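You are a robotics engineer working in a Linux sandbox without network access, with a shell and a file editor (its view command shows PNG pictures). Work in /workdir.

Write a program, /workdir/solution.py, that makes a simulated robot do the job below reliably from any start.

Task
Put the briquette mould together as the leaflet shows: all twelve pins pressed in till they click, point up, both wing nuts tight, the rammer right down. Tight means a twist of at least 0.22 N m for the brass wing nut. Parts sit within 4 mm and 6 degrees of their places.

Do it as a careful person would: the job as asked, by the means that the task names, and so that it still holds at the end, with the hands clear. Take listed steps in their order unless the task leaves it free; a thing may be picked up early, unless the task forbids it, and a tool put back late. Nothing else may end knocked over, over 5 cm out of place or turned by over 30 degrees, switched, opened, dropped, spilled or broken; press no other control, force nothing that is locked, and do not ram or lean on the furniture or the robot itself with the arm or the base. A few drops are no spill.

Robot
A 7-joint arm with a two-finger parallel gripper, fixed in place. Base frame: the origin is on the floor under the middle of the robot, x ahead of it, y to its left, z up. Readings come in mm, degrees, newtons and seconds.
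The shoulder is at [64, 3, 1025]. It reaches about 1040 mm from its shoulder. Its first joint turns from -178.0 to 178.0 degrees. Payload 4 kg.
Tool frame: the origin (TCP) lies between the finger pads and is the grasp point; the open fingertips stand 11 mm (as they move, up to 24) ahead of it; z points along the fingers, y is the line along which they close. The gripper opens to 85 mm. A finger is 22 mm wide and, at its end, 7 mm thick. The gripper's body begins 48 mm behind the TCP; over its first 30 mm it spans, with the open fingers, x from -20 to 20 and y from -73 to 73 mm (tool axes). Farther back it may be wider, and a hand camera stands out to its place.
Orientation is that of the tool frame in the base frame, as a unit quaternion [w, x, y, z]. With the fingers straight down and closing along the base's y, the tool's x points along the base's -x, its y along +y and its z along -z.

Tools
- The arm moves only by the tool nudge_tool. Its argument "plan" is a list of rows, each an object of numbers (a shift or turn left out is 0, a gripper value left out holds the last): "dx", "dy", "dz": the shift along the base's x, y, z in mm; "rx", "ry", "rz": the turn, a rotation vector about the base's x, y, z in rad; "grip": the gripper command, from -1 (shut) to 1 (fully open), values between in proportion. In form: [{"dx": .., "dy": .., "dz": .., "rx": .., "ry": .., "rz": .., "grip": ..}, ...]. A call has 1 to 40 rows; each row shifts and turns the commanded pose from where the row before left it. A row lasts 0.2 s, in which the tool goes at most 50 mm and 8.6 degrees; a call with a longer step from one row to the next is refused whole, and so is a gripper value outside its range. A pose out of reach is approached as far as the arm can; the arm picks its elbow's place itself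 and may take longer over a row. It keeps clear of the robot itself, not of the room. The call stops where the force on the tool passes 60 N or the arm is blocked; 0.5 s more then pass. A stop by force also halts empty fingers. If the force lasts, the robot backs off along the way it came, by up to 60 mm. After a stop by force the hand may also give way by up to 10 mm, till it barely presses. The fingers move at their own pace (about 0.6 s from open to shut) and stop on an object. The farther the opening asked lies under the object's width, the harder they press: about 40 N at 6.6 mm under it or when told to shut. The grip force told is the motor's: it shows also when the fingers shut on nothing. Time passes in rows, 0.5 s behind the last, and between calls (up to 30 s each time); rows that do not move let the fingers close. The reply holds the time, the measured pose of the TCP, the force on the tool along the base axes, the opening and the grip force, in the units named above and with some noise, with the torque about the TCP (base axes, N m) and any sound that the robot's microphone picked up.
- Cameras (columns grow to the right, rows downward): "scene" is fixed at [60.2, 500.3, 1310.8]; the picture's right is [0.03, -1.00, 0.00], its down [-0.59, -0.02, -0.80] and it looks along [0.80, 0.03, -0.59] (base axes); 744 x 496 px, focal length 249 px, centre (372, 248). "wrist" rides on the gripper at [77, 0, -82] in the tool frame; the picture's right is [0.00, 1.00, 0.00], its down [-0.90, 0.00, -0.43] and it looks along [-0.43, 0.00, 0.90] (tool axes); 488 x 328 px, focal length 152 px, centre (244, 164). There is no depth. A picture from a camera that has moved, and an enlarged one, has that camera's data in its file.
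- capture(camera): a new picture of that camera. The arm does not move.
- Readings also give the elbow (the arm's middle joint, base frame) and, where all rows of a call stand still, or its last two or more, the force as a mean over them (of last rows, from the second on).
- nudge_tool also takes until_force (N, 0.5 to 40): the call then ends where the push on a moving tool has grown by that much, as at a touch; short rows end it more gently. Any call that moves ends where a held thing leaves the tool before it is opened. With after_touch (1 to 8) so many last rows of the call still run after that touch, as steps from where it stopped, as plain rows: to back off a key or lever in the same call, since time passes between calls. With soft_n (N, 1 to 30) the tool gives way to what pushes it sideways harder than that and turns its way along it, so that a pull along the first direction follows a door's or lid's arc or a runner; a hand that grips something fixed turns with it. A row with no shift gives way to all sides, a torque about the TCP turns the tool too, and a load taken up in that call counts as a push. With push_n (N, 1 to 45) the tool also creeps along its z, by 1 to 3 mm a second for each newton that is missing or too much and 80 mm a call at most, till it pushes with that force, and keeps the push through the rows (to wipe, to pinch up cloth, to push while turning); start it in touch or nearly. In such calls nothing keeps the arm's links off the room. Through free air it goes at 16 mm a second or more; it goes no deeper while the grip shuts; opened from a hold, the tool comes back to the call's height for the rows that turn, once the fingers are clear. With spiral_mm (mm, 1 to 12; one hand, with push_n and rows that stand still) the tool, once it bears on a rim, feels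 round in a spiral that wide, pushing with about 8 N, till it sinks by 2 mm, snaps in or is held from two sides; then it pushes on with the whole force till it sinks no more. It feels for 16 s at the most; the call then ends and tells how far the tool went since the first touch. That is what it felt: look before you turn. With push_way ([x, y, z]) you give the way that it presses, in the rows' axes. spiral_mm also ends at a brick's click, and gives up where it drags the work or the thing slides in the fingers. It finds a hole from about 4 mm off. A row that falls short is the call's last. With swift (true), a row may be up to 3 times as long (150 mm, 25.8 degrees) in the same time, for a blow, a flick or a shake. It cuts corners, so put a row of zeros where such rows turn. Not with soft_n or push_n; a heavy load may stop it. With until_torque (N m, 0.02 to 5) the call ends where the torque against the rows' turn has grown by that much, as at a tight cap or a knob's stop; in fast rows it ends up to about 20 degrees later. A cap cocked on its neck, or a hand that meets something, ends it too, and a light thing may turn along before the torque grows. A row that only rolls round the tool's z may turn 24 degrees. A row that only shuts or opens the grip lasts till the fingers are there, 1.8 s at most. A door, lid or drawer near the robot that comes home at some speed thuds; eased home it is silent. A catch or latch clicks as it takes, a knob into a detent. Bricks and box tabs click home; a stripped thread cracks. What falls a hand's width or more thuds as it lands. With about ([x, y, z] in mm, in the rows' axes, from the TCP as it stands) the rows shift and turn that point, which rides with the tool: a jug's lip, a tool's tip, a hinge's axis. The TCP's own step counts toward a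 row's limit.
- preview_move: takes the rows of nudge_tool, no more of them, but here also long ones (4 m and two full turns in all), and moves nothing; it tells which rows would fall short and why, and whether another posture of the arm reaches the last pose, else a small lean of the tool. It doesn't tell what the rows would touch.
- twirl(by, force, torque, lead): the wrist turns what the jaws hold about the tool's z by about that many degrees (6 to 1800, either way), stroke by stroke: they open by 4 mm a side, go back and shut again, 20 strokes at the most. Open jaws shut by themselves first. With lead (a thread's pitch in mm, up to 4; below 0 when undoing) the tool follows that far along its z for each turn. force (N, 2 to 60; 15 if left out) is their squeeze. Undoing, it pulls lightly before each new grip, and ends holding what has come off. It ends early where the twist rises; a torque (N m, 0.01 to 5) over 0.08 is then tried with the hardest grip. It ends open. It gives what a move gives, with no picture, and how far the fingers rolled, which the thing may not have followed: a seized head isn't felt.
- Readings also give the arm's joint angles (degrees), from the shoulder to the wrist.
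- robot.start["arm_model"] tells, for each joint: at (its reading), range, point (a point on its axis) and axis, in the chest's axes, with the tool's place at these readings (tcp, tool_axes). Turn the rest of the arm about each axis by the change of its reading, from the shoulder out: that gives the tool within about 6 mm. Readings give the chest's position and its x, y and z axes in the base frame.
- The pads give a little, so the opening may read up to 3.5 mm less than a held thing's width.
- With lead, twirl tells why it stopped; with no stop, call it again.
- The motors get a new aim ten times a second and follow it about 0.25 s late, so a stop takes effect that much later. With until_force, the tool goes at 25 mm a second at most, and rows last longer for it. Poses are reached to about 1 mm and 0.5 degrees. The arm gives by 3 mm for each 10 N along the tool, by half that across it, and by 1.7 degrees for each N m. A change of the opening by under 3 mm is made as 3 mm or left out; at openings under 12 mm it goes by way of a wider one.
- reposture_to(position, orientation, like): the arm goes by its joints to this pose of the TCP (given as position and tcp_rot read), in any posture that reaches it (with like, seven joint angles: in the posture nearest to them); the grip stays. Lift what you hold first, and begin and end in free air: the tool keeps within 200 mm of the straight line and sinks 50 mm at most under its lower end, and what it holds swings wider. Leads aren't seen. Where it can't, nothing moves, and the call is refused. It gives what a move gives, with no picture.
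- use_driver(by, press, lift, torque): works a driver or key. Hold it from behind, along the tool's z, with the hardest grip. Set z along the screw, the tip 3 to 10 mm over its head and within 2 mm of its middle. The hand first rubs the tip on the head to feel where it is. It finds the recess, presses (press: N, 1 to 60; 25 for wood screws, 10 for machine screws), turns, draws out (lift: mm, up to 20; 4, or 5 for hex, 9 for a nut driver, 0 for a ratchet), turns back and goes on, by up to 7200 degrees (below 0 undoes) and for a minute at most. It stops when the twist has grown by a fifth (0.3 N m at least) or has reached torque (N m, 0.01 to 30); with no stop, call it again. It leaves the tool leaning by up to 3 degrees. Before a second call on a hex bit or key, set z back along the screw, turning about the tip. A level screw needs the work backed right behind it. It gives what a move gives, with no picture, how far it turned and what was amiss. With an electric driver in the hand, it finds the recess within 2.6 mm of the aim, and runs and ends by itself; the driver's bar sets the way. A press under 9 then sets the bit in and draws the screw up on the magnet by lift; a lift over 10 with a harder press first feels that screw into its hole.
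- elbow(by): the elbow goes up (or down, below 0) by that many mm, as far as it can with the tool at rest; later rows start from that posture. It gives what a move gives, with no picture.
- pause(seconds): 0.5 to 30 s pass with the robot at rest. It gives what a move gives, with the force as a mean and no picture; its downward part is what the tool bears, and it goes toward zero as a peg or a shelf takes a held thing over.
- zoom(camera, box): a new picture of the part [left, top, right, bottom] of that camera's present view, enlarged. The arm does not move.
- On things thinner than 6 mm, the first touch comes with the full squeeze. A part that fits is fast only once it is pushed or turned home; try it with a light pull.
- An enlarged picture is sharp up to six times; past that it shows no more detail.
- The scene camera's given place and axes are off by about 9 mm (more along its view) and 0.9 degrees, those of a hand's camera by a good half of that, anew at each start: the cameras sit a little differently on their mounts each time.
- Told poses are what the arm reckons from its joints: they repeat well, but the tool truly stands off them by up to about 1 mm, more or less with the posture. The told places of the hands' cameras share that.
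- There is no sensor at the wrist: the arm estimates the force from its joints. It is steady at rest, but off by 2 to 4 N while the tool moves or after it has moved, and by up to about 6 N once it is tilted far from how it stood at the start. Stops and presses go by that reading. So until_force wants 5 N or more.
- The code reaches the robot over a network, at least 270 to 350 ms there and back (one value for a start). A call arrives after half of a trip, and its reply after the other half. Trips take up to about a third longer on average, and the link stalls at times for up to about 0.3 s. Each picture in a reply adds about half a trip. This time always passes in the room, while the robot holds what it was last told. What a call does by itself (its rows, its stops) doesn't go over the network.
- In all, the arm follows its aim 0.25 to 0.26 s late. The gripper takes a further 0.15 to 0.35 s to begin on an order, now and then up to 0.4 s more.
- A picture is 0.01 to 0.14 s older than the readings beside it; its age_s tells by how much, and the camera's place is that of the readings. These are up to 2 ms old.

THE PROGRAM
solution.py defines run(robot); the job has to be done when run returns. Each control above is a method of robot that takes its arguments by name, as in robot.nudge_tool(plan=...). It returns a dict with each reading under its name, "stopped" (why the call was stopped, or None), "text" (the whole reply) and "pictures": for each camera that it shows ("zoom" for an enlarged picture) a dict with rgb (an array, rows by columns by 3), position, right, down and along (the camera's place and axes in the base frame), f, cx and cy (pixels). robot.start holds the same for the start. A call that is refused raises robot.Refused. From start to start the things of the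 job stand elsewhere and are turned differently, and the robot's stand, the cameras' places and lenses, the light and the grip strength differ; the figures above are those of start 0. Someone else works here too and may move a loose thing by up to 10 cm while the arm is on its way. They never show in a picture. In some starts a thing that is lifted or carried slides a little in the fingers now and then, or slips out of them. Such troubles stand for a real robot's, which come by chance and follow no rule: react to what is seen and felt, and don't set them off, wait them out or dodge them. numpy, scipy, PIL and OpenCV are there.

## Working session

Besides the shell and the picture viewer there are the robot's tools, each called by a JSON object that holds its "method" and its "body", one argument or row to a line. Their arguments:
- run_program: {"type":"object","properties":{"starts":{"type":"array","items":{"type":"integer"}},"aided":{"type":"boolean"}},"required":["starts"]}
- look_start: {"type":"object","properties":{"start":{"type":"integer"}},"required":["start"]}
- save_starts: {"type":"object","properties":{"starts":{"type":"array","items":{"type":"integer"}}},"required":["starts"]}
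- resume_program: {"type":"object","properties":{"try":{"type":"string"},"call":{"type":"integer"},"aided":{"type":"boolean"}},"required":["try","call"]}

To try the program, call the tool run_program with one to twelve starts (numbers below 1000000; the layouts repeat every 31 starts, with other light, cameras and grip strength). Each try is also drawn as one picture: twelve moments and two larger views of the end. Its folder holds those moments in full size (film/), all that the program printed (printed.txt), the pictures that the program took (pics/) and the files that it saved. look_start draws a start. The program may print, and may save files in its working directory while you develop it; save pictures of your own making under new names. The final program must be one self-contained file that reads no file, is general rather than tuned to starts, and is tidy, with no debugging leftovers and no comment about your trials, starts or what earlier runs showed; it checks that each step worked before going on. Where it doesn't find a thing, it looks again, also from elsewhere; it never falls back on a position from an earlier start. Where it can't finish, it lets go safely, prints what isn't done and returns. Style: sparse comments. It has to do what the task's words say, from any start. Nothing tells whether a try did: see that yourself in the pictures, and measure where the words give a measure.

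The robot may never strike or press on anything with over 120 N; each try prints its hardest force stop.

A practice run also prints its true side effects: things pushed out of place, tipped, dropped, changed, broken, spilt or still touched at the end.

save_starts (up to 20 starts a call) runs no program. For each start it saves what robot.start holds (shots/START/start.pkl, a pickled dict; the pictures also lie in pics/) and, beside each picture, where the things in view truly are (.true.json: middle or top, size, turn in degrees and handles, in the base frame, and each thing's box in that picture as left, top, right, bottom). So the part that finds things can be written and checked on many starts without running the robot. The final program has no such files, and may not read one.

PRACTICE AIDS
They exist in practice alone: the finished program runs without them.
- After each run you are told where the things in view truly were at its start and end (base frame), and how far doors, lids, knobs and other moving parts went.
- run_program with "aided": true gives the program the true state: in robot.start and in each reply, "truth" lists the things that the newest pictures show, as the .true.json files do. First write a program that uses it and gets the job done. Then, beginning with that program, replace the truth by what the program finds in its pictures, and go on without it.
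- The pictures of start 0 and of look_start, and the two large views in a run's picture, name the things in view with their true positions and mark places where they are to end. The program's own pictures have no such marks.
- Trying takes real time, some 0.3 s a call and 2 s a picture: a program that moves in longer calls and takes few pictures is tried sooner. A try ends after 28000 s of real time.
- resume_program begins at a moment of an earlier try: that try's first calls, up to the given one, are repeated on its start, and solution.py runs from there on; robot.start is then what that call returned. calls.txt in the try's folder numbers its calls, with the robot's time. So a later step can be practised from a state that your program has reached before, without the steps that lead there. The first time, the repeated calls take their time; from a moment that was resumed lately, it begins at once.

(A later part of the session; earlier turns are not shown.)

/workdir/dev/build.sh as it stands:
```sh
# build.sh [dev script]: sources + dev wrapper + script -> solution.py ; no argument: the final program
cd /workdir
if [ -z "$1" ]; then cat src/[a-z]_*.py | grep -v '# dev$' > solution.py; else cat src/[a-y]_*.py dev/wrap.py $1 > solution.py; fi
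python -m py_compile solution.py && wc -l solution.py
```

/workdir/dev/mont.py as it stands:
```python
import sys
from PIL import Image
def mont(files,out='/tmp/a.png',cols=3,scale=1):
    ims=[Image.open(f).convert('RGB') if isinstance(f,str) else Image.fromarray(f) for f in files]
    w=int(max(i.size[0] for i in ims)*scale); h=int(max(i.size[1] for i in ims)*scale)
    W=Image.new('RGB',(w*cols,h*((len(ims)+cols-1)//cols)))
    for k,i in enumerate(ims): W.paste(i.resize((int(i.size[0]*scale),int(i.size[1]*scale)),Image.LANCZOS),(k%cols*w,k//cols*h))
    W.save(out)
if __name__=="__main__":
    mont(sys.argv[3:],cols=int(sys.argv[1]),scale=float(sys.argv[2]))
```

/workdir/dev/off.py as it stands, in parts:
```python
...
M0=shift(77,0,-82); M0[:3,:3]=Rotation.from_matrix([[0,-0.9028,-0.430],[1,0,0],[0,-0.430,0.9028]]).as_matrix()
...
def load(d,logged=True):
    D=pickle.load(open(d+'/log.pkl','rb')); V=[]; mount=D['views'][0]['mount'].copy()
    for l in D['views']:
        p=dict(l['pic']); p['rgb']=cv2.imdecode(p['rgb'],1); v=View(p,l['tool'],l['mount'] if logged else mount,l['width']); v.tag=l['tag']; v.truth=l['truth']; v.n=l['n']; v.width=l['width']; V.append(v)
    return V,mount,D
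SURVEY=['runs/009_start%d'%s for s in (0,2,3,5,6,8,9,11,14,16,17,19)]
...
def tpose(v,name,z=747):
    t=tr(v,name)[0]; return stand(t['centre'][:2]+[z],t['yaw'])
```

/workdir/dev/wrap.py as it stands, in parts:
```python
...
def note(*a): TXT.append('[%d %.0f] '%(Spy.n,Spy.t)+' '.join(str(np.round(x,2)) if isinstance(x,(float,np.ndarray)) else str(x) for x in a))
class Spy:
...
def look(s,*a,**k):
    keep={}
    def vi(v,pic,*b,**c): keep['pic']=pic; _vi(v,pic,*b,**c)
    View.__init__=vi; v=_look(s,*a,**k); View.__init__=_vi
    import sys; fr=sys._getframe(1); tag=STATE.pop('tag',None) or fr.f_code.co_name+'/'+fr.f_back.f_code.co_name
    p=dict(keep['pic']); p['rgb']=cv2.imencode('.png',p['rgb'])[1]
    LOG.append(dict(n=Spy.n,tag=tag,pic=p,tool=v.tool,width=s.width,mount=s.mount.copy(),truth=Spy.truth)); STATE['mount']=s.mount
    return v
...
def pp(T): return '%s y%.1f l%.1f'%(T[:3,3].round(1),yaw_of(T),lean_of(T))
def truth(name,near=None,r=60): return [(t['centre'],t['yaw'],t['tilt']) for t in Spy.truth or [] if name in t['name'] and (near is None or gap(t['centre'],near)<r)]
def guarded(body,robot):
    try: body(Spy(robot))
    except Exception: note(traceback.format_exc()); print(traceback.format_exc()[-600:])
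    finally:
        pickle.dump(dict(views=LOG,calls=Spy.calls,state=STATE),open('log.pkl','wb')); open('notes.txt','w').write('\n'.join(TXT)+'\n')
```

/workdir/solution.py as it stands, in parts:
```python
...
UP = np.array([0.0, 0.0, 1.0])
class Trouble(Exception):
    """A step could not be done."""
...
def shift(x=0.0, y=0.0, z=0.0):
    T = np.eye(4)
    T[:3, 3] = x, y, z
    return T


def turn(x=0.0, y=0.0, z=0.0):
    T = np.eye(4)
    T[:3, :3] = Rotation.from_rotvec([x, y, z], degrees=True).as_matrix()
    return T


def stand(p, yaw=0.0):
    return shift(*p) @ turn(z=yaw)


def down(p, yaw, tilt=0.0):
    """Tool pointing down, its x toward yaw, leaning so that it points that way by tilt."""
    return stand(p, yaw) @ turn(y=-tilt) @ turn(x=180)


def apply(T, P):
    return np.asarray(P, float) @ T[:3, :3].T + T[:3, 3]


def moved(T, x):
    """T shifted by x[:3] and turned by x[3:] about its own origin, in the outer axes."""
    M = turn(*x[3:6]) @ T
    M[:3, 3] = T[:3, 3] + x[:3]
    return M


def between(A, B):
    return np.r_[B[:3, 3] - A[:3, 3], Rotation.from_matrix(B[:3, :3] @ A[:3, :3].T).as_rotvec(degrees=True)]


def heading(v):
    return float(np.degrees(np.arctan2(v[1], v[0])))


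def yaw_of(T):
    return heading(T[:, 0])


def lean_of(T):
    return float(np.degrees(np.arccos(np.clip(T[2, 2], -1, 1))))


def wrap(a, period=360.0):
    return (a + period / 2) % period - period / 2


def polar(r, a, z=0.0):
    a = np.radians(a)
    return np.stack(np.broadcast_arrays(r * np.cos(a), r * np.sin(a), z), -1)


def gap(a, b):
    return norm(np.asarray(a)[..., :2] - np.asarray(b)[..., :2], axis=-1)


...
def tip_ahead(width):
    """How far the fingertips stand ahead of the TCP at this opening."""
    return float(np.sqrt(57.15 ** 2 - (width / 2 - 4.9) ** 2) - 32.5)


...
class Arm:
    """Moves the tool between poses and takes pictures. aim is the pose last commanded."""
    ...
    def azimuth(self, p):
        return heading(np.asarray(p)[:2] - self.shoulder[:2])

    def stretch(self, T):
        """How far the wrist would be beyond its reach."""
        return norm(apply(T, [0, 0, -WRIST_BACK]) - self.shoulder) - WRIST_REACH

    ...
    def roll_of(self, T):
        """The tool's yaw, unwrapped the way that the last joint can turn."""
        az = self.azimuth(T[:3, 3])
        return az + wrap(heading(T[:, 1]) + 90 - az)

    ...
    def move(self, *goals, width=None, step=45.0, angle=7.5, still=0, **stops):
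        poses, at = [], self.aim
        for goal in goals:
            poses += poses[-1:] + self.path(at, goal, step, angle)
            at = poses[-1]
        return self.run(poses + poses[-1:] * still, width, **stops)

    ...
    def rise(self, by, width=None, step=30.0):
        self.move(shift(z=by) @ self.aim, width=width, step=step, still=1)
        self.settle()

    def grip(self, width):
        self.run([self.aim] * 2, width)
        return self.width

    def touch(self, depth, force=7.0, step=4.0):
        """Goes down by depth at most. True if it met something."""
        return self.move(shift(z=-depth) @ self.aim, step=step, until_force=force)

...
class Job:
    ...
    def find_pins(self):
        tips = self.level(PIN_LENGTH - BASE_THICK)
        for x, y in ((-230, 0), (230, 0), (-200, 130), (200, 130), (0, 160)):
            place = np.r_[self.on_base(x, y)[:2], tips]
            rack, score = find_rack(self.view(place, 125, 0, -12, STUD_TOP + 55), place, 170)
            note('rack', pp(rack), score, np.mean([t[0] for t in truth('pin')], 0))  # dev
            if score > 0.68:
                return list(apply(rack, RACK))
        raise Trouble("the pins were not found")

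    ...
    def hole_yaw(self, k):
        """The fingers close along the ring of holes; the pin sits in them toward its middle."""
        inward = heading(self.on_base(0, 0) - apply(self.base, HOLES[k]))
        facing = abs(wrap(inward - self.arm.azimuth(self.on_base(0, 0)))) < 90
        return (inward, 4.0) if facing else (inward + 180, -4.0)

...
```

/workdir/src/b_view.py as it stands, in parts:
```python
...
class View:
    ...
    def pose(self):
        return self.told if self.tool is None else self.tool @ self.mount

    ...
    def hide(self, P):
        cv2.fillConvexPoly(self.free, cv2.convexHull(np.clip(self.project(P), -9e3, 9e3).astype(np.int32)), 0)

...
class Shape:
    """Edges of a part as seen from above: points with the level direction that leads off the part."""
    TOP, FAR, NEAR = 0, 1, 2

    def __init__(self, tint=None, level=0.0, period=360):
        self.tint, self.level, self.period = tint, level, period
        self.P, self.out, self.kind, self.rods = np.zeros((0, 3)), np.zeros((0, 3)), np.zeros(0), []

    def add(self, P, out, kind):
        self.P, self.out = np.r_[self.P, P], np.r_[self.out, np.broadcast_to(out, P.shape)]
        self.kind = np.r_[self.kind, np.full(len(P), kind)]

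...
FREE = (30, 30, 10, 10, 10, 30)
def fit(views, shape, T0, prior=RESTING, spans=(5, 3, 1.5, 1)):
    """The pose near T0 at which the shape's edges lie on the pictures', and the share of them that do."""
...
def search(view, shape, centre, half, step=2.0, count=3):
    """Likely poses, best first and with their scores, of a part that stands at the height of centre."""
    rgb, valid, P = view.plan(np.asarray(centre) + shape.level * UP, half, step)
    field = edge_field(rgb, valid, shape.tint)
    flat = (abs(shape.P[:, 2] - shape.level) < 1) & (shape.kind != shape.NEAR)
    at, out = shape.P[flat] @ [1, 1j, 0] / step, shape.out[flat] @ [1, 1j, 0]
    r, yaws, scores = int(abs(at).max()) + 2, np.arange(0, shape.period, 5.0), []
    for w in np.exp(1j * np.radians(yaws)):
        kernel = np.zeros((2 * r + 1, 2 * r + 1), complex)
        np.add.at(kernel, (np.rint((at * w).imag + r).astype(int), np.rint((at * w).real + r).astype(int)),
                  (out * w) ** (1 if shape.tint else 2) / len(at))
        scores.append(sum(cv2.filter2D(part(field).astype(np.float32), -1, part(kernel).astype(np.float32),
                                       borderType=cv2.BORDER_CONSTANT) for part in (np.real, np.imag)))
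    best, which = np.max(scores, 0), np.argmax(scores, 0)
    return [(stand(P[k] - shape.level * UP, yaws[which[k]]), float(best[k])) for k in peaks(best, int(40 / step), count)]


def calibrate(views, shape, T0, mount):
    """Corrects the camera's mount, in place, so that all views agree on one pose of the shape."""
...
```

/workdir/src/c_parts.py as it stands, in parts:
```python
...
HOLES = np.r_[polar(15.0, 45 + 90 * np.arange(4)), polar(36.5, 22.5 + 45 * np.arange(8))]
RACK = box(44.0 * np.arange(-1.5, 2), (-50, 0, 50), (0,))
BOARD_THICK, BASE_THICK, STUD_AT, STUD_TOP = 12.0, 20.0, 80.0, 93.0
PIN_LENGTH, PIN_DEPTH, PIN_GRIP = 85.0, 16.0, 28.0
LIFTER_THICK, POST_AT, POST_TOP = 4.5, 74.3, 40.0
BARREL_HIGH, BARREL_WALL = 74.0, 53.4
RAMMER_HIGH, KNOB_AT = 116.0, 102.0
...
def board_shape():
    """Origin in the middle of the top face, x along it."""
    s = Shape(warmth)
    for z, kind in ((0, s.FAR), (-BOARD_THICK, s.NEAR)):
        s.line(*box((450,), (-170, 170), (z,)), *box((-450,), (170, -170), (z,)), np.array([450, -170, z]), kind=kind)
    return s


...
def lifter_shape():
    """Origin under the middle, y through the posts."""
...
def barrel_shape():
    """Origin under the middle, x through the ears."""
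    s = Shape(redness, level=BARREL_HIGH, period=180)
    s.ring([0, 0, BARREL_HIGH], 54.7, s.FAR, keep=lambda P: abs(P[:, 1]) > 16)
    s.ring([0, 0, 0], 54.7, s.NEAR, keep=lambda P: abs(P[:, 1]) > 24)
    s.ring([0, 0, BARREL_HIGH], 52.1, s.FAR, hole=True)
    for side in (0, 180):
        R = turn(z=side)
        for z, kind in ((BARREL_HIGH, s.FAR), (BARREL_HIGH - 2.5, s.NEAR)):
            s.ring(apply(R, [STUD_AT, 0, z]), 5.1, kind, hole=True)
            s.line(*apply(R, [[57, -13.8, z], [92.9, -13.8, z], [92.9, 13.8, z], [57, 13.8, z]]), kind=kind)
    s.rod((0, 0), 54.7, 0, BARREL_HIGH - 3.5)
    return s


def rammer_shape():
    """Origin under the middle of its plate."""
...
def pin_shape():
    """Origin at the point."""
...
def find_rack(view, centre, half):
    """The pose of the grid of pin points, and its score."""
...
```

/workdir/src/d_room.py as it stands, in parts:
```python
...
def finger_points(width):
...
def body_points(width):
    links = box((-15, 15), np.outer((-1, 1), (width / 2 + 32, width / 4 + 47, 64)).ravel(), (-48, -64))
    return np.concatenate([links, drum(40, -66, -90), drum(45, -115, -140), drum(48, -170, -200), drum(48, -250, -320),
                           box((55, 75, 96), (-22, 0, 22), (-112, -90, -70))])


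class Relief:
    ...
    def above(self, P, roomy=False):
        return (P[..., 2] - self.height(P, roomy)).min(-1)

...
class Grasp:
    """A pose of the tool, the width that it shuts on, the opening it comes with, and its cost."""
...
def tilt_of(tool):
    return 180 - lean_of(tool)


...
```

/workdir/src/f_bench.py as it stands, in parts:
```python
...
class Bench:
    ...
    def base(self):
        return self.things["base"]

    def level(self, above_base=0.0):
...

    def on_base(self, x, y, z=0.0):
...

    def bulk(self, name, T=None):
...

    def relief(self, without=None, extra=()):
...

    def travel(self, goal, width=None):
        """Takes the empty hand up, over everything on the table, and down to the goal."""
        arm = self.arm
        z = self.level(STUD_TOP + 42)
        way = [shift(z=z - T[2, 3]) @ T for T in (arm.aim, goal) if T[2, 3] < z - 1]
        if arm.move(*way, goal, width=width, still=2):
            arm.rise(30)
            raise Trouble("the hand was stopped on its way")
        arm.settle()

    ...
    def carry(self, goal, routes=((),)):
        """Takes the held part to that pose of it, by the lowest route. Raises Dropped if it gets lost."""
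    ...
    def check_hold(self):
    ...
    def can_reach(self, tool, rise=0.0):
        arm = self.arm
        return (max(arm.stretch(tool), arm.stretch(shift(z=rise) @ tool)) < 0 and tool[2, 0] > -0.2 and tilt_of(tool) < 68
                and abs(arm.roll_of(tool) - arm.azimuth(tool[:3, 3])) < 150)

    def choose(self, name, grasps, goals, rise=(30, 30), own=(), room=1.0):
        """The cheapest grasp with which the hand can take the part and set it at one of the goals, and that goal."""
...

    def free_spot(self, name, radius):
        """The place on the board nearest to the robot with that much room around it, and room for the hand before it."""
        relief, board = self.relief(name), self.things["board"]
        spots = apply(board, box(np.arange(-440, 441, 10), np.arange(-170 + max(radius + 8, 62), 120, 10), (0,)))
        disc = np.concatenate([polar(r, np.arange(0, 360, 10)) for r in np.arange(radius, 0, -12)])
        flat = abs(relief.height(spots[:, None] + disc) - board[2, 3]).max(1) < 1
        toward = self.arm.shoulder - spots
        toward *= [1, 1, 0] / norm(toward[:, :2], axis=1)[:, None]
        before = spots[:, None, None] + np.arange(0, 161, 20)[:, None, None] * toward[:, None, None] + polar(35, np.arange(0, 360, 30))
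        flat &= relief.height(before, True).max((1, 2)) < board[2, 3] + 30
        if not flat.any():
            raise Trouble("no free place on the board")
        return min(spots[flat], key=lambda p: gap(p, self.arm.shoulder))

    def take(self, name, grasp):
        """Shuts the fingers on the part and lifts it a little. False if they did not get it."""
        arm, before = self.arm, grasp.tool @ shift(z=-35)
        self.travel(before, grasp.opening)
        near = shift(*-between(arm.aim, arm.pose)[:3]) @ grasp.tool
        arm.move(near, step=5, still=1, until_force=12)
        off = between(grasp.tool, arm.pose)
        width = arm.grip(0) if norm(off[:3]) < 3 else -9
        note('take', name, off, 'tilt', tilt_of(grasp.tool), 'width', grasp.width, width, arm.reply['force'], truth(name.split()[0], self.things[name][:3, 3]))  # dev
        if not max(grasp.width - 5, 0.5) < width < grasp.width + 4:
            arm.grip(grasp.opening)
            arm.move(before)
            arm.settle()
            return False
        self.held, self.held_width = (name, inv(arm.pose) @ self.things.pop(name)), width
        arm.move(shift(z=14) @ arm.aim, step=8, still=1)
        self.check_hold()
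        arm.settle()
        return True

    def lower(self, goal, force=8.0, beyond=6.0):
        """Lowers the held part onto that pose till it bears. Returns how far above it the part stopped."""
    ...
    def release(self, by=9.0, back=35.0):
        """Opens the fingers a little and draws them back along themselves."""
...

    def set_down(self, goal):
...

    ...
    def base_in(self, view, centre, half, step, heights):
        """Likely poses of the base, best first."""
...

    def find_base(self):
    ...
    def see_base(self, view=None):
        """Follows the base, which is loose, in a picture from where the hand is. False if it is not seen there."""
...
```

View /tmp/a.png

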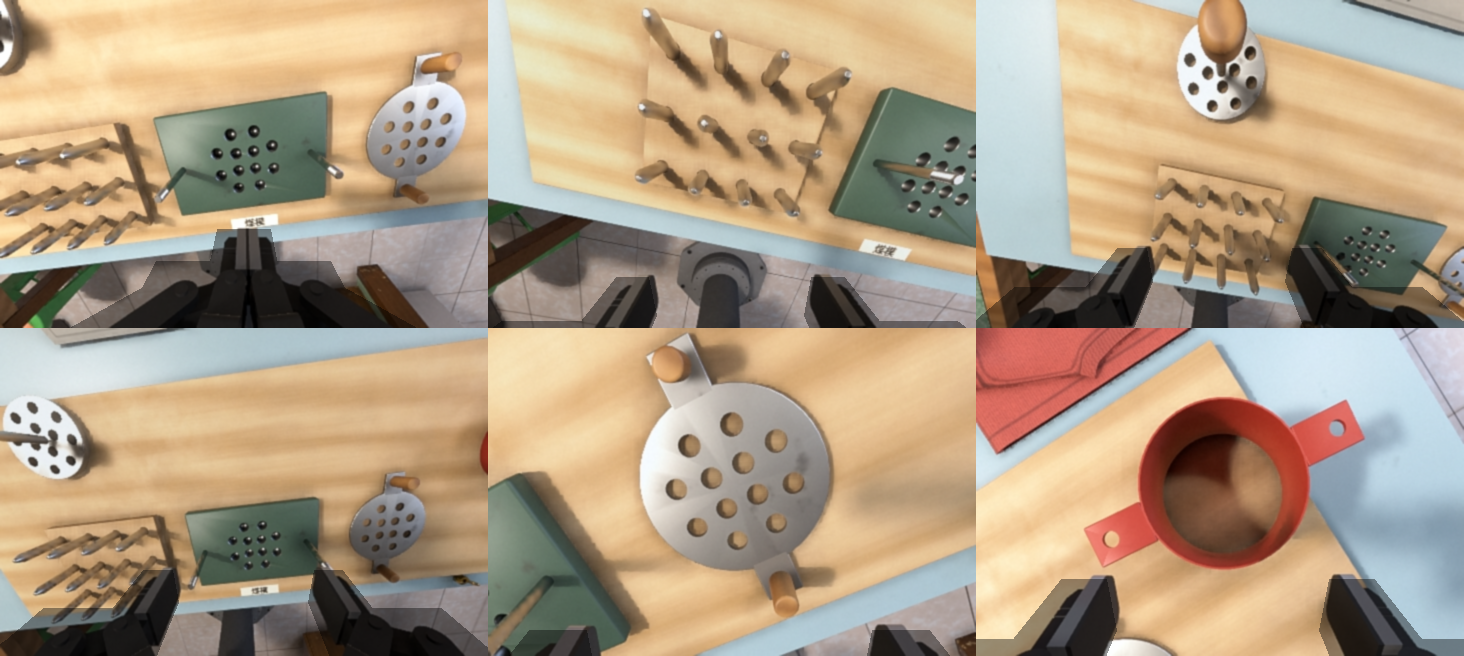

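```bash
cd /workdir && python - <<'E'
import re
def sub(f,a,b,n=1):
    s=open(f).read(); assert s.count(a)>=1,(f,a); open(f,'w').write(s.replace(a,b) if n==0 else s.replace(a,b,n))
sub('src/b_view.py','    TOP, FAR, NEAR = 0, 1, 2\n','    TOP, FAR, NEAR, INNER = range(4)\n')
sub('src/b_view.py','(shape.kind != shape.NEAR)\n    at','(shape.kind < shape.NEAR)\n    at')
sub('src/c_parts.py','52.1, s.FAR, hole=True','52.1, s.INNER, hole=True')
sub('src/f_bench.py','''        z = self.level(STUD_TOP + 42)
        way = [shift(z=z - T[2, 3]) @ T for T in (arm.aim, goal) if T[2, 3] < z - 1]
''','''        hand = np.r_[finger_points(0), finger_points(85), body_points(85)]
        top = max([self.level(STUD_TOP)] + [P[:, 2].max() for name in self.things for P in self.bulk(name)])
        z = top + 16 - min((hand @ T[2, :3]).min() for T in (arm.aim, goal))
        way = [shift(z=z - T[2, 3]) @ T for T in (arm.aim, goal) if T[2, 3] < z - 1]
''')
sub('src/f_bench.py','tool[2, 0] > -0.2 and','tool[2, 0] > -0.75 and')
sub('src/f_bench.py','''    def take(self, name, grasp):
        """Shuts the fingers on the part and lifts it a little. False if they did not get it."""
        arm, before = self.arm, grasp.tool @ shift(z=-35)
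        self.travel(before, grasp.opening)
        near = shift(*-between(arm.aim, arm.pose)[:3]) @ grasp.tool
        arm.move(near, step=5, still=1, until_force=12)
        off = between(grasp.tool, arm.pose)
''','''    def look_at(self, name, T):
        points = np.concatenate(self.bulk(name, T))
        middle = (points.min(0) + points.max(0)) / 2
        return self.arm.look(middle, norm(points - middle, axis=1).max() + 8)

    def take(self, name, grasp, shape):
        """Checks that the part is still there, shuts the fingers on it and lifts it a little. False if they did not get it."""
        arm, before, known = self.arm, grasp.tool @ shift(z=-35), self.things[name]
        self.travel(before, grasp.opening)
        T, share = fit([self.look_at(name, known)], shape, known, (0.3, 0.3, 0.05, 0.05, 0.05, 0.5), (2, 1.5, 1))
        note('check', name, between(known, T), share)  # dev
        if share < 0.35 or gap(T[:3, 3], known[:3, 3]) > 2.5:
            return False
        self.things[name], tool = T, T @ inv(known) @ grasp.tool
        arm.move(shift(*-between(arm.aim, arm.pose)[:3]) @ tool, step=5, still=1, until_force=12)
        off = between(tool, arm.pose)
''')
E
cat > src/g_job.py <<'E'


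class Job(Bench):
    """The steps of the leaflet."""
    SHAPES = {"lifter": lifter_shape(), "barrel": barrel_shape(), "rammer": rammer_shape()}

    # ---- finding the parts

    def survey(self):
        """Finds the board, and roughly what stands on it."""
        places = [self.on_base(x, 70, -BASE_THICK) for x in (-260, 20, 300)]
        views = [self.view(p, 900, 0, -12, 190, 0) for p in places]
        guess = self.base @ shift(0, 60, -BASE_THICK)
        T, share = fit(views, board_shape(), guess, (30, 30, 0.05, 0.02, 0.02, 30), (20, 10, 5, 3, 2))
        note('board', between(guess, T), share)  # dev
        self.things["board"] = T if share > 0.5 else guess
        for name, shape in self.SHAPES.items():
            found = [f for v, p in zip(views, places) for f in self.guesses(name, v, p, 260)]
            if found:
                self.things[name] = max(found, key=lambda f: f[1])[0]
                note('survey', name, pp(self.things[name]), max(f[1] for f in found), truth(name))  # dev

    def guesses(self, name, view, place, half):
        others = [T[:3, 3] for other, T in self.things.items() if other != name and other in self.SHAPES]
        return [(T, score) for T, score in search(view, self.SHAPES[name], np.r_[place[:2], self.level(-BASE_THICK)], half)
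                if score > 0.25 and all(gap(T[:3, 3], p) > 40 for p in others)]

    def places(self, name):
        """Where to look for a part: where it was last, then all over the board."""
        last = [self.things[name][:3, 3]] if name in self.things else []
        last += [self.lost_at.pop(name)] if name in self.lost_at else []
        spots = [self.on_base(x, y) for y in (40, 190, -80) for x in (-380, -190, 0, 190, 380)]
        spots.sort(key=lambda p: gap(p, last[0] if last else self.arm.aim[:3, 3]))
        return [np.r_[p[:2], self.level(-BASE_THICK)] for p in last + spots]

    def measure(self, name, guess):
        """The part's pose from two close views, and the share of its edges that match."""
        shape, middle = self.SHAPES[name], apply(guess, [0, 0, 0.6 * self.SHAPES[name].level + 15 * (name == "rammer")])
        views = [self.view(middle, 112, side, 0, 125, 0) for side in (-35, 35)]
        best = fit(views, shape, guess, FREE, (8, 5, 3, 1.5, 1))
        for lean in polar(9.0, np.arange(0, 360, 60)) if best[1] < 0.65 else ():
            best = max(best, fit(views, shape, moved(guess, np.r_[0, 0, 0, lean]), FREE, (10, 6, 4, 3, 1.5, 1)), key=lambda f: f[1])
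        return best

    def locate(self, name):
        for place in self.places(name):
            for guess, score in self.guesses(name, self.view(place, 190, 0, -5, 150, 0), place, 190)[:2]:
                T, share = self.measure(name, guess)
                note('locate', name, score, pp(T), share, truth(name))  # dev
                if share > 0.55:
                    self.things[name] = T
                    return T
        raise Trouble(f"the {name} was not found")

    def follow_base(self):
        for side in (0, 40, -40):
            if self.see_base(self.view(self.on_base(0, 0), 115, side, 0, 135, 0)):
                return
            for T in self.base_in(self.arm.look(), self.on_base(0, 0), 200, 2.5, (0,))[:1]:
                self.things["base"] = T @ turn(z=180 * (abs(wrap(yaw_of(T) - yaw_of(self.base))) > 90))
        raise Trouble("the base was lost from sight")

    def hover(self, shape, goal):
        """Carries the part there, and looks how it sits in the fingers and where the base is."""
        self.see_held(shape)
        self.carry(goal)
        self.see_held(shape)
        name, held = self.held
        view = self.arm.look(self.on_base(0, 0), 115)
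        for P in self.bulk(name, self.arm.pose @ held):
            view.hide(P)
        self.see_base(view)

    def see_held(self, shape):
        arm, (name, held) = self.arm, self.held
        known = arm.pose @ held
        T, share = fit([self.look_at(name, known)], shape, known, (5, 5, 3, 5, 5, 10), (8, 5, 3, 1.5, 1))
        note('held', name, between(known, T), share, pp(T), truth(name, T[:3, 3], 70))  # dev
        if share > 0.5:
            self.held = name, inv(arm.pose) @ T
        return share > 0.5

    def attempt(self, step, tries=6):
        """Repeats a step till it says that it has worked."""
        for _ in range(tries):
            try:
                if step():
                    return
            except Dropped:
                self.arm.rise(40, 30)
        raise Trouble("it did not work after several tries")

    # ---- the pins

    def find_pins(self):
        for x, y in ((-230, 0), (230, 0), (-200, 130), (200, 130), (0, 160)):
            place = self.on_base(x, y, PIN_LENGTH - BASE_THICK)
            rack, score = find_rack(self.view(place, 125, 0, -12, STUD_TOP + 55), place, 170)
            note('rack', pp(rack), score)  # dev
            if score > 0.68:
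                self.things["rack"] = rack
                self.things.update({f"pin {k}": stand(tip - PIN_LENGTH * UP) for k, tip in enumerate(apply(rack, RACK))})
                return
        raise Trouble("the pins were not found")

    def hole_yaw(self, k):
        """The fingers close along the ring of holes; the pin sits in them toward its middle."""
        inward = heading(self.on_base(0, 0) - apply(self.base, HOLES[k]))
        facing = abs(wrap(inward - self.arm.azimuth(self.on_base(0, 0)))) < 90
        return (inward, 4.0) if facing else (inward + 180, -4.0)

    def take_pin(self, name, k):
        """Takes a standing pin by its top, in the way that suits the hole. False if it is not there."""
        arm, tip = self.arm, apply(self.things[name], PIN_LENGTH * UP)
        yaw, offset = self.hole_yaw(k)

        def grasp(above=0.0):
            return down(tip + (above - PIN_GRIP) * UP, yaw, tilt) @ shift(-offset, 0, -tip_ahead(12))
        for tilt, yaw in [(0, yaw)] + [(t, arm.azimuth(tip)) for t in (6, 10, 14, 20)]:
            if arm.stretch(grasp(PIN_LENGTH)) < 0:
                break
        self.travel(grasp(PIN_GRIP + 32), 28)
        T, share = fit([arm.look(tip - 15 * UP, 25)], pin_shape(), stand(tip), (9, 9, 0.05, 0.5, 0.5, 0.01), (3, 2, 1, 0.7))
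        note('pin', name, T[:3, 3] - tip, lean_of(T), share, 'tilt', tilt)  # dev
        del self.things[name]
        self.lost_at["pin"], tip = tip, T[:3, 3]
        if share < 0.3:
            return False
        arm.move(grasp(), step=25, still=1)
        if not 8 < arm.grip(0) < 14:
            arm.grip(28)
            arm.rise(PIN_GRIP + 30)
            return False
        H = inv(arm.pose) @ stand(tip - PIN_LENGTH * UP)
        self.held = name, shift(H[0, 3], 0, H[2, 3]) @ turn(y=heading(-H[[2, 0], 2])) @ turn(x=180)
        self.held_width = arm.width
        arm.move(shift(z=28) @ arm.aim, step=14)
        self.check_hold()
        return True

    def set_pin(self, k):
        """Brings the held pin in from the side, low over the base, and presses it into the hole."""
        arm, (name, held), corner = self.arm, self.held, np.sign(HOLES[k])

        def over(height, aside=(0, 0)):
            return stand(apply(self.base, HOLES[k] + np.r_[aside, height]), self.hole_yaw(k)[0])
        side = np.sign(apply(inv(self.base), arm.aim[:3, 3])[0])
        lane = [self.on_base(side * 125, corner[1] * 45), self.on_base(side * 60, corner[1] * 45)]
        around = [self.on_base(x * side, corner[1] * 66) for x in (30, -25)]
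        self.carry(over(26, 27 * corner[:2]), [(), lane, lane + around, lane[1:], lane[1:] + around])
        if not self.see_base():
            self.carry(over(PIN_LENGTH + 20))
            self.see_base()
        arm.move(over(26) @ inv(held), step=14, still=1)
        for aside in [(0, 0)] + list(polar(np.repeat([2.0, 4.0], 6), np.arange(0, 720, 60))[:, :2]):
            left = self.lower(over(-PIN_DEPTH, aside), 8, 8)
            note('in', k, left, arm.heard, arm.reply['force'])  # dev
            if left < PIN_DEPTH - 4:
                break
            arm.move(shift(z=16) @ arm.aim, step=10, still=1)
        else:
            raise Trouble("a pin did not find its hole")
        clicked = bool(arm.heard) or self.push(24, 16)
        arm.grip(16.5)
        self.held = None
        arm.rise(PIN_GRIP + 30)
        if not clicked:
            arm.move(down(apply(self.base, HOLES[k]) + (PIN_LENGTH + 32) * UP, arm.roll_of(arm.aim)), width=0, still=3)
            arm.touch(30, 6)
            clicked = self.push(34, 26) or arm.pose[2, 3] - tip_ahead(0) < self.level(PIN_LENGTH - PIN_DEPTH + 1)
            arm.rise(45)
        if not clicked:
            raise Trouble("a pin did not click home")
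        self.seated.append(k)
        return True

    def push(self, depth, force):
        """Presses straight down, making up for the way that the arm bends. True at a click."""
        arm = self.arm
        arm.move(shift(*polar(-0.11 * depth, arm.azimuth(arm.aim[:3, 3]), -depth)) @ arm.aim, step=4, until_force=force)
        note('push', arm.heard, between(arm.aim, arm.pose), apply(inv(self.base), arm.pose[:3, 3]), arm.reply['force'])  # dev
        return bool(arm.heard)

    def press_pins(self):
        self.find_pins()
        order = [0, 1, 2, 3] + sorted(range(4, 12), key=lambda k: -gap(apply(self.base, HOLES[k]), self.arm.shoulder))
        for k in order:
            self.attempt(lambda: self.take_pin(self.next_pin(), k) and self.set_pin(k))

    def next_pin(self):
        standing = [name for name, T in self.things.items() if name.startswith("pin") and lean_of(T) < 8]
        if not standing:
            raise Trouble("a pin is missing")
        return min(standing, key=lambda name: gap(self.things[name][:3, 3], self.arm.shoulder) + gap(self.things[name][:3, 3], self.base[:3, 3]))

    # ---- the lifter

    def fit_lifter(self):
        arm, shape = self.arm, self.SHAPES["lifter"]
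        self.follow_base()
        T = self.locate("lifter")
        grasps = [Grasp(T @ down([0, y, POST_TOP - depth], yaw, tilt) @ shift(z=-tip_ahead(15)), 15, 30,
                        2 * abs(np.sin(np.radians(yaw))) - 0.1 * depth)
                  for y in (-POST_AT, POST_AT) for yaw in range(0, 360, 15) for tilt in range(0, 50, 8) for depth in (26, 22, 18)]
        seats = [self.base @ turn(z=a) for a in (0, 180)]
        grasp, goal, _ = self.choose("lifter", grasps, [shift(z=10) @ S for S in seats], (40, 85), self.bulk("lifter")[:2])
        if grasp is None:
            raise Trouble("the lifter cannot be reached")
        seat = inv(self.base) @ shift(z=-10) @ goal
        note('grasp', apply(inv(T), grasp.tool[:3, 3]), yaw_of(inv(T) @ grasp.tool), tilt_of(grasp.tool))  # dev
        if not self.take("lifter", grasp, shape):
            return False
        self.hover(shape, self.base @ shift(z=PIN_LENGTH + 5) @ seat)
        left = self.lower(self.base @ shift(z=10) @ seat, 10, 0)
        note('lifter', left, arm.reply['force'], truth('lifter'))  # dev
        self.release(8, 75)
        T, share = self.measure("lifter", self.base @ seat)
        note('seat', between(self.base @ seat, T), share, truth('lifter'))  # dev
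        self.things["lifter"] = T
        self.fitted.add("lifter")
        return True

    # ---- the barrel

    def wall_grasps(self, T, angles, tilts, depths):
        for a in angles:
            for flip in (-90, 90):
                for tilt in tilts:
                    for depth in depths:
                        tool = down(polar(BARREL_WALL, a, BARREL_HIGH - depth), a + flip, tilt) @ shift(z=-tip_ahead(3))
                        yield Grasp(T @ tool, 3, 20, -0.15 * depth)

    def fit_barrel(self):
        arm, shape = self.arm, self.SHAPES["barrel"]
        self.follow_base()
        T = self.locate("barrel")
        seats = [self.base @ shift(z=LIFTER_THICK) @ turn(z=a) for a in (0, 180)]
        grasp, goal, _ = self.choose("barrel", list(self.wall_grasps(T, (-90, 90), (0, 8, 16), (17,))),
                                     [shift(z=8) @ S for S in seats], (40, 80))
        if grasp is None:
            return self.fetch_barrel(T)
        seat = inv(self.base) @ shift(z=-8) @ goal
        note('grasp', apply(inv(T), grasp.tool[:3, 3]), yaw_of(inv(T) @ grasp.tool), tilt_of(grasp.tool))  # dev
        if not self.take("barrel", grasp, shape):
            return False
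        self.hover(shape, self.base @ shift(z=PIN_LENGTH) @ seat)
        self.lower(self.base @ shift(z=30) @ seat, 8, 0)
        self.see_held(shape)
        left = self.lower(self.base @ seat, 8, 8)
        note('barrel', left, arm.reply['force'], truth('barrel'))  # dev
        self.release(7, 45)
        self.fitted.add("barrel")
        T, share = self.measure("barrel", self.base @ seat)
        note('seat', between(self.base @ seat, T), share, truth('barrel'))  # dev
        self.things["barrel"] = T
        return True

    def fetch_barrel(self, T):
        """Stands the barrel nearer, where the hand can take it from straight above."""
        spot = self.free_spot("barrel", 62, self.on_base(190, -30))
        wall = [apply(T, np.r_[polar(r, a + np.array([0, 10]), BARREL_HIGH), polar(r + 2.6, a + np.array([0, 10]), BARREL_HIGH)])
                for r in (52.1,) for a in range(0, 360, 10)]
        goals = [stand(spot, yaw_of(self.base) + a) for a in (0, 180, 30, 210, -30, 150)]
        goals = [G for G in goals if self.relief("barrel").above(np.concatenate(self.bulk("barrel", shift(z=1) @ G))) > 0]
        grasps = [g for g in self.wall_grasps(T, [a for a in range(0, 360, 10) if 35 < a % 180 < 145], range(0, 66, 5), (22, 17, 12, 9))
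                  if self.arm.stretch(g.tool) < 0 and apply(inv(T) @ g.tool, [-14, 0, tip_ahead(3) - 42])[2] > BARREL_HIGH + 1]
        grasp, goal, _ = self.choose("barrel", grasps, goals, (40, 30), self.bulk("barrel")[1:])
        if grasp is None:
            raise Trouble("the barrel cannot be reached")
        note('grasp', apply(inv(T), grasp.tool[:3, 3]), yaw_of(inv(T) @ grasp.tool), tilt_of(grasp.tool), 'to', pp(inv(self.base) @ goal))  # dev
        if self.take("barrel", grasp, self.SHAPES["barrel"]):
            self.see_held(self.SHAPES["barrel"])
            self.set_down(goal)
        return False

    # ---- the rammer

    def fit_rammer(self):
        arm, shape = self.arm, self.SHAPES["rammer"]
        self.follow_base()
        T = self.locate("rammer")
        grasps = [Grasp(T @ down([0, 0, KNOB_AT], yaw, tilt) @ shift(z=10 - tip_ahead(34)), 34, 56)
                  for yaw in range(0, 360, 10) for tilt in range(0, 66, 5)]
        seats = [self.base @ shift(z=LIFTER_THICK) @ turn(z=a) for a in range(0, 360, 90)]
        grasp, goal, _ = self.choose("rammer", grasps, seats, (60, 110))
        if grasp is None:
            raise Trouble("the rammer cannot be reached")
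        seat = inv(self.base) @ goal
        note('grasp', apply(inv(T), grasp.tool[:3, 3]), yaw_of(inv(T) @ grasp.tool), tilt_of(grasp.tool))  # dev
        if not self.take("rammer", grasp, shape):
            return False
        self.hover(shape, self.base @ shift(z=STUD_TOP + 22) @ seat)
        left = self.lower(self.base @ seat, 10, 10)
        note('rammer', left, arm.reply['force'], truth('rammer'))  # dev
        self.release(16, 45)
        self.fitted.add("rammer")
        return True
E
python - <<'E'
def sub(f,a,b):
    s=open(f).read(); assert s.count(a)==1,(f,a); open(f,'w').write(s.replace(a,b))
f='/workdir/src/f_bench.py'
sub(f,'''    def free_spot(self, name, radius):
        """The place on the board nearest to the robot with that much room around it, and room for the hand before it."""''','''    def free_spot(self, name, radius, near):
        """The nearest place on the board with that much room around it, and room for the hand before it."""''')
sub(f,'gap(p, self.arm.shoulder))\n\n    def look_at','gap(p, near))\n\n    def look_at')
sub('/workdir/src/g_job.py','''        wall = [apply(T, np.r_[polar(r, a + np.array([0, 10]), BARREL_HIGH), polar(r + 2.6, a + np.array([0, 10]), BARREL_HIGH)])
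                for r in (52.1,) for a in range(0, 360, 10)]
''','')
E
cat >> dev/wrap.py <<'E'
import copy,base64
def checkpoint(j,label):
    a={k:v for k,v in j.arm.__dict__.items() if k!='robot'}; a['reply']={k:v for k,v in a['reply'].items() if k not in('pictures','truth')}
    a['wide']=dict(a['wide'],rgb=a['wide']['rgb'][:,:,:1]*0)
    STATE.setdefault('cp',{})[label]=(Spy.n,copy.deepcopy((a,{k:v for k,v in j.__dict__.items() if k not in('robot','arm')}))); note('== checkpoint',label)
def restore(robot):
    import zlib
    n,(a,d)=pickle.loads(zlib.decompress(base64.b64decode(RESUME))); j=Job.__new__(Job); j.__dict__.update(d); j.robot=robot
    j.arm=Arm.__new__(Arm); j.arm.__dict__.update(a); j.arm.robot=robot; j.arm.wide['rgb']=np.repeat(a['wide']['rgb'],3,2); Spy.n=n; return j
E
cat > dev/resume.py <<'E'
# python dev/resume.py RUN label script : builds a solution.py that goes on from that checkpoint
import sys,pickle,base64,zlib,os
cp=pickle.load(open(sys.argv[1]+'/log.pkl','rb'))['state']['cp'][sys.argv[2]]
open('/tmp/res.py','w').write('RESUME=%r\n'%base64.b64encode(zlib.compress(pickle.dumps(cp))).decode()+open(sys.argv[3]).read())
os.system('sh /workdir/dev/build.sh /tmp/res.py'); print('resume at call',cp[0])
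E
cat > dev/p2.py <<'E'
def body(robot):
    j=Job(robot); j.find_base(); j.calibrate(); j.survey(); checkpoint(j,'survey')
    j.press_pins(); checkpoint(j,'pins')
    j.attempt(j.fit_lifter); checkpoint(j,'lifter')
    j.attempt(j.fit_barrel); checkpoint(j,'barrel')
    j.attempt(j.fit_rammer); checkpoint(j,'rammer')
def run(robot): guarded(body,robot)
E
sh dev/build.sh dev/p2.py
```

```text
1426 solution.py
```

```bash
cd /workdir && cat >> dev/off.py <<'E'
def note(*a): print('   ',*[np.round(x,1) if isinstance(x,(float,np.ndarray)) else x for x in a])
def truth(*a): return ''
def fakejob(d):
    G,B,q=survey(d); j=Job.__new__(Job); a=j.arm=Arm.__new__(Arm); a.shoulder=np.array([60,0,1025.]); a.aim=down(B[:3,3]+[0,0,150],45); a.mount=M0
    j.things={'base':B,'board':B@shift(0,60,-20),'rack':B@shift(-233.7,-4.8,65)}; j.seated=list(range(12)); j.fitted=set(); j.held=None; j.lost_at={}
    for n in ('lifter','barrel','rammer'):
        v=G[n][0]; j.things[n]=fit(G[n],Job.SHAPES[n],search(v,Job.SHAPES[n],tpose(v,n)[:3,3],110)[0][0],FREE,(8,5,3,1.5,1))[0]
    return j,G
E
cat > /tmp/t1.py <<'E'
exec(open('/workdir/dev/off.py').read())
import time
class Stop(Exception): pass
for d in SURVEY:
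    j,G=fakejob(d); print(d,[ (n,apply(inv(j.base),j.things[n][:3,3]).round(0)[:2].tolist(),round(yaw_of(inv(j.base)@j.things[n]))) for n in Job.SHAPES])
    j.follow_base=lambda:0; j.locate=lambda n:j.things[n]
    def take(n,g,s): raise Stop
    j.take=take
    for n,f in (('lifter',j.fit_lifter),('barrel',j.fit_barrel),('rammer',j.fit_rammer)):
        t=time.time()
        try: f()
        except Stop: pass
        except Trouble as e: print('   TROUBLE',e)
        if time.time()-t>3: print('   time',time.time()-t)
        j.things[n]=j.base@shift(z=0 if n=='lifter' else 4.5)
E
python /tmp/t1.py
```

```text
runs/009_start0 [('lifter', [215.0, -0.0], -180), ('barrel', [386.0, 111.0], 174), ('rammer', [-262.0, 184.0], 62)]
    grasp [-0.  74.3 38.6] -165.0 0.2
    grasp [-33.   43.7  73.3] -130.0 29.7 to [190. -30. -20.] yaw -180.0 lean 0.0
    grasp [ -5.1  -4.3 113.6] 40.0 29.8
runs/009_start2 [('lifter', [215.0, -0.0], -180), ('barrel', [345.0, 145.0], 180), ('rammer', [-218.0, 135.0], 115)]
    grasp [ 0.  74.3 38.6] -165.0 0.1
    grasp [-35.5  40.8  75.1] -130.0 20.1 to [190. -30. -20.] yaw -180.0 lean 0.0
    grasp [ -2.3   0.4 115.2] -10.0 9.6
runs/009_start3 [('lifter', [215.0, 0.0], 180), ('barrel', [389.0, 124.0], 173), ('rammer', [-185.0, 175.0], 59)]
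    grasp [ 0.  74.3 38.6] -165.0 0.4
    grasp [-35.5  40.8  75.1] -130.0 19.8 to [190. -30. -20.] yaw -180.0 lean 0.0
    grasp [ -1.8  -1.5 115.2] 40.0 9.4
runs/009_start5 [('lifter', [214.0, -0.0], -180), ('barrel', [442.0, 109.0], 96), ('rammer', [-199.0, 153.0], 118)]
    grasp [ 0.  74.3 38.6] -165.0 0.2
    grasp [-48.8 -24.9  73.3] -50.0 30.0 to [190. -30. -20.] yaw 150.0 lean 0.0
    grasp [ -5.6   1.  114.1] -10.0 24.5
runs/009_start6 [('lifter', [213.0, -48.0], 87), ('barrel', [367.0, 142.0], 79), ('rammer', [-221.0, 161.0], 126)]
    grasp [-0.  74.3 42.6] -0.0 0.2
    grasp [-36.   39.5  76.5] 40.0 5.0 to [190. -30. -20.] yaw 30.0 lean 0.0
    grasp [ -2.3   0.4 115.2] -10.0 9.9
runs/009_start8 [('lifter', [212.0, -28.0], 79), ('barrel', [436.0, 148.0], -173), ('rammer', [-197.0, 188.0], 129)]
    grasp [ -3.4 -74.3  46.4] 0.0 7.8
    grasp [-19.9  53.   77.8] -140.0 50.0 to [190. -30. -20.] yaw -150.0 lean 0.0
    grasp [ -4.9   2.8 114.1] -30.0 24.4
runs/009_start9 [('lifter', [215.0, 1.0], -180), ('barrel', [344.0, 147.0], -180), ('rammer', [-246.0, 173.0], 104)]
    grasp [ 0.  74.3 38.6] -165.0 0.8
    grasp [-35.5  40.8  75.1] -130.0 19.9 to [190. -30. -20.] yaw 180.0 lean 0.0
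    grasp [ -4.6   0.  114.5] 0.0 19.8
runs/009_start11 [('lifter', [212.0, -31.0], 103), ('barrel', [383.0, 174.0], -174), ('rammer', [-261.0, 153.0], 101)]
    grasp [-0.  74.3 42.6] 0.0 0.4
    grasp [-35.5  40.8  75.1] -130.0 20.1 to [190. -30. -20.] yaw 180.0 lean 0.0
    grasp [ -2.3   0.  115.2] -0.0 9.8
runs/009_start14 [('lifter', [233.0, -73.0], 76), ('barrel', [345.0, 146.0], -180), ('rammer', [-196.0, 157.0], 112)]
    grasp [ 0.  74.3 42.6] 0.0 0.3
    grasp [-24.8  47.3  76.5] -150.0 5.1 to [190. -30. -20.] yaw -150.0 lean 0.0
    grasp [ -2.3   0.  115.2] 0.0 9.8
runs/009_start16 [('lifter', [214.0, 0.0], -180), ('barrel', [344.0, 146.0], -180), ('rammer', [-264.0, 181.0], 59)]
    grasp [ 0.  74.3 42.6] 180.0 0.6
    grasp [-23.   48.4  76.2] -150.0 9.8 to [190. -30. -20.] yaw -150.0 lean 0.0
    grasp [ -3.3  -5.8 113.6] 60.0 29.6
runs/009_start17 [('lifter', [210.0, 39.0], 90), ('barrel', [384.0, 140.0], 80), ('rammer', [-193.0, 182.0], 123)]
    grasp [ 0.  74.3 42.6] -0.0 0.2
    grasp [ 3.  53.7 75.7] -10.0 15.1 to [190. -30. -20.] yaw 30.0 lean 0.0
    grasp [ -2.3   0.4 115.2] -10.0 9.8
runs/009_start19 [('lifter', [215.0, 0.0], -180), ('barrel', [345.0, 146.0], 180), ('rammer', [-279.0, 245.0], 89)]
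    grasp [ 0.  74.3 38.6] -165.0 0.2
    grasp [-30.8  46.4  70.8] -130.0 39.7 to [190. -30. -20.] yaw 180.0 lean 0.0
    grasp [-10.1  -1.8 110.6] 10.0 39.1
```

{"method": "run_program", "body": {
  "starts": [0],
  "aided": true
}}

```text
start 0: the program ran to its end; ended at 250 s after 133 calls; force stops 0; side effects: bm pin11 is still touched; picture: runs/011_start0/film.png
truly, at the start (base frame, mm): briquette lifter middle [725.0, 237.0, 767.0], turned -45.0 degrees; mould barrel middle [924.0, 195.0, 784.0], turned -51.0 degrees; coal rammer middle [517.0, 704.0, 805.0], turned -73.0 degrees; core pin middle [322.0, 562.0, 789.0], turned -45.0 degrees; core pin middle [353.0, 531.0, 789.0], turned -45.0 degrees; core pin middle [384.0, 500.0, 789.0], turned -45.0 degrees; core pin middle [415.0, 469.0, 789.0], turned -45.0 degrees; core pin middle [357.0, 598.0, 789.0], turned -45.0 degrees; core pin middle [388.0, 567.0, 789.0], turned -45.0 degrees; core pin middle [419.0, 535.0, 789.0], turned -45.0 degrees; core pin middle [450.0, 504.0, 789.0], turned -45.0 degrees; core pin middle [392.0, 633.0, 789.0], turned -45.0 degrees; core pin middle [423.0, 602.0, 789.0], turned -45.0 degrees; core pin middle [454.0, 571.0, 789.0], turned -45.0 degrees; core pin middle [486.0, 540.0, 789.0], turned -45.0 degrees; brass wing nut middle [751.0, 35.0, 746.0], turned 120.0 degrees
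truly, at the end (base frame, mm): briquette lifter middle [727.0, 237.0, 767.0], turned -45.0 degrees; mould barrel middle [927.0, 194.0, 784.0], turned -52.0 degrees; coal rammer middle [521.0, 705.0, 805.0], turned -73.0 degrees; core pin middle [326.0, 564.0, 789.0], turned -45.0 degrees; core pin middle [560.0, 390.0, 794.0], turned -45.0 degrees; core pin middle [545.0, 489.0, 773.0], turned 47.0 degrees; core pin middle [591.0, 390.0, 795.0], turned -45.0 degrees; core pin middle [361.0, 599.0, 789.0], turned -45.0 degrees; core pin middle [392.0, 568.0, 789.0], turned -45.0 degrees; core pin middle [423.0, 537.0, 789.0], turned -48.0 degrees; core pin middle [449.0, 507.0, 790.0], turned -31.0 degrees; core pin middle [396.0, 634.0, 789.0], turned -45.0 degrees; core pin middle [427.0, 603.0, 789.0], turned -45.0 degrees; core pin middle [575.0, 377.0, 825.0], turned -46.0 degrees; core pin middle [575.0, 406.0, 794.0], turned -46.0 degrees; brass wing nut middle [751.0, 35.0, 746.0], turned 120.0 degrees
e 1272, in press_pins
    self.attempt(lambda: self.take_pin(self.next_pin(), k) and self.set_pin(k))
    ~~~~~~~~~~~~^^^^^^^^^^^^^^^^^^^^^^^^^^^^^^^^^^^^^^^^^^^^^^^^^^^^^^^^^^^^^^^
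  File "solution.py", line 1171, in attempt
    if step():
       ~~~~^^
  File "solution.py", line 1272, in <lambda>
    self.attempt(lambda: self.take_pin(self.next_pin(), k) and self.set_pin(k))
                                                               ~~~~~~~~~~~~^^^
  File "solution.py", line 1246, in set_pin
    raise Trouble("a pin did not find its hole")
<run_path>.Trouble: a pin did not find its hole
```

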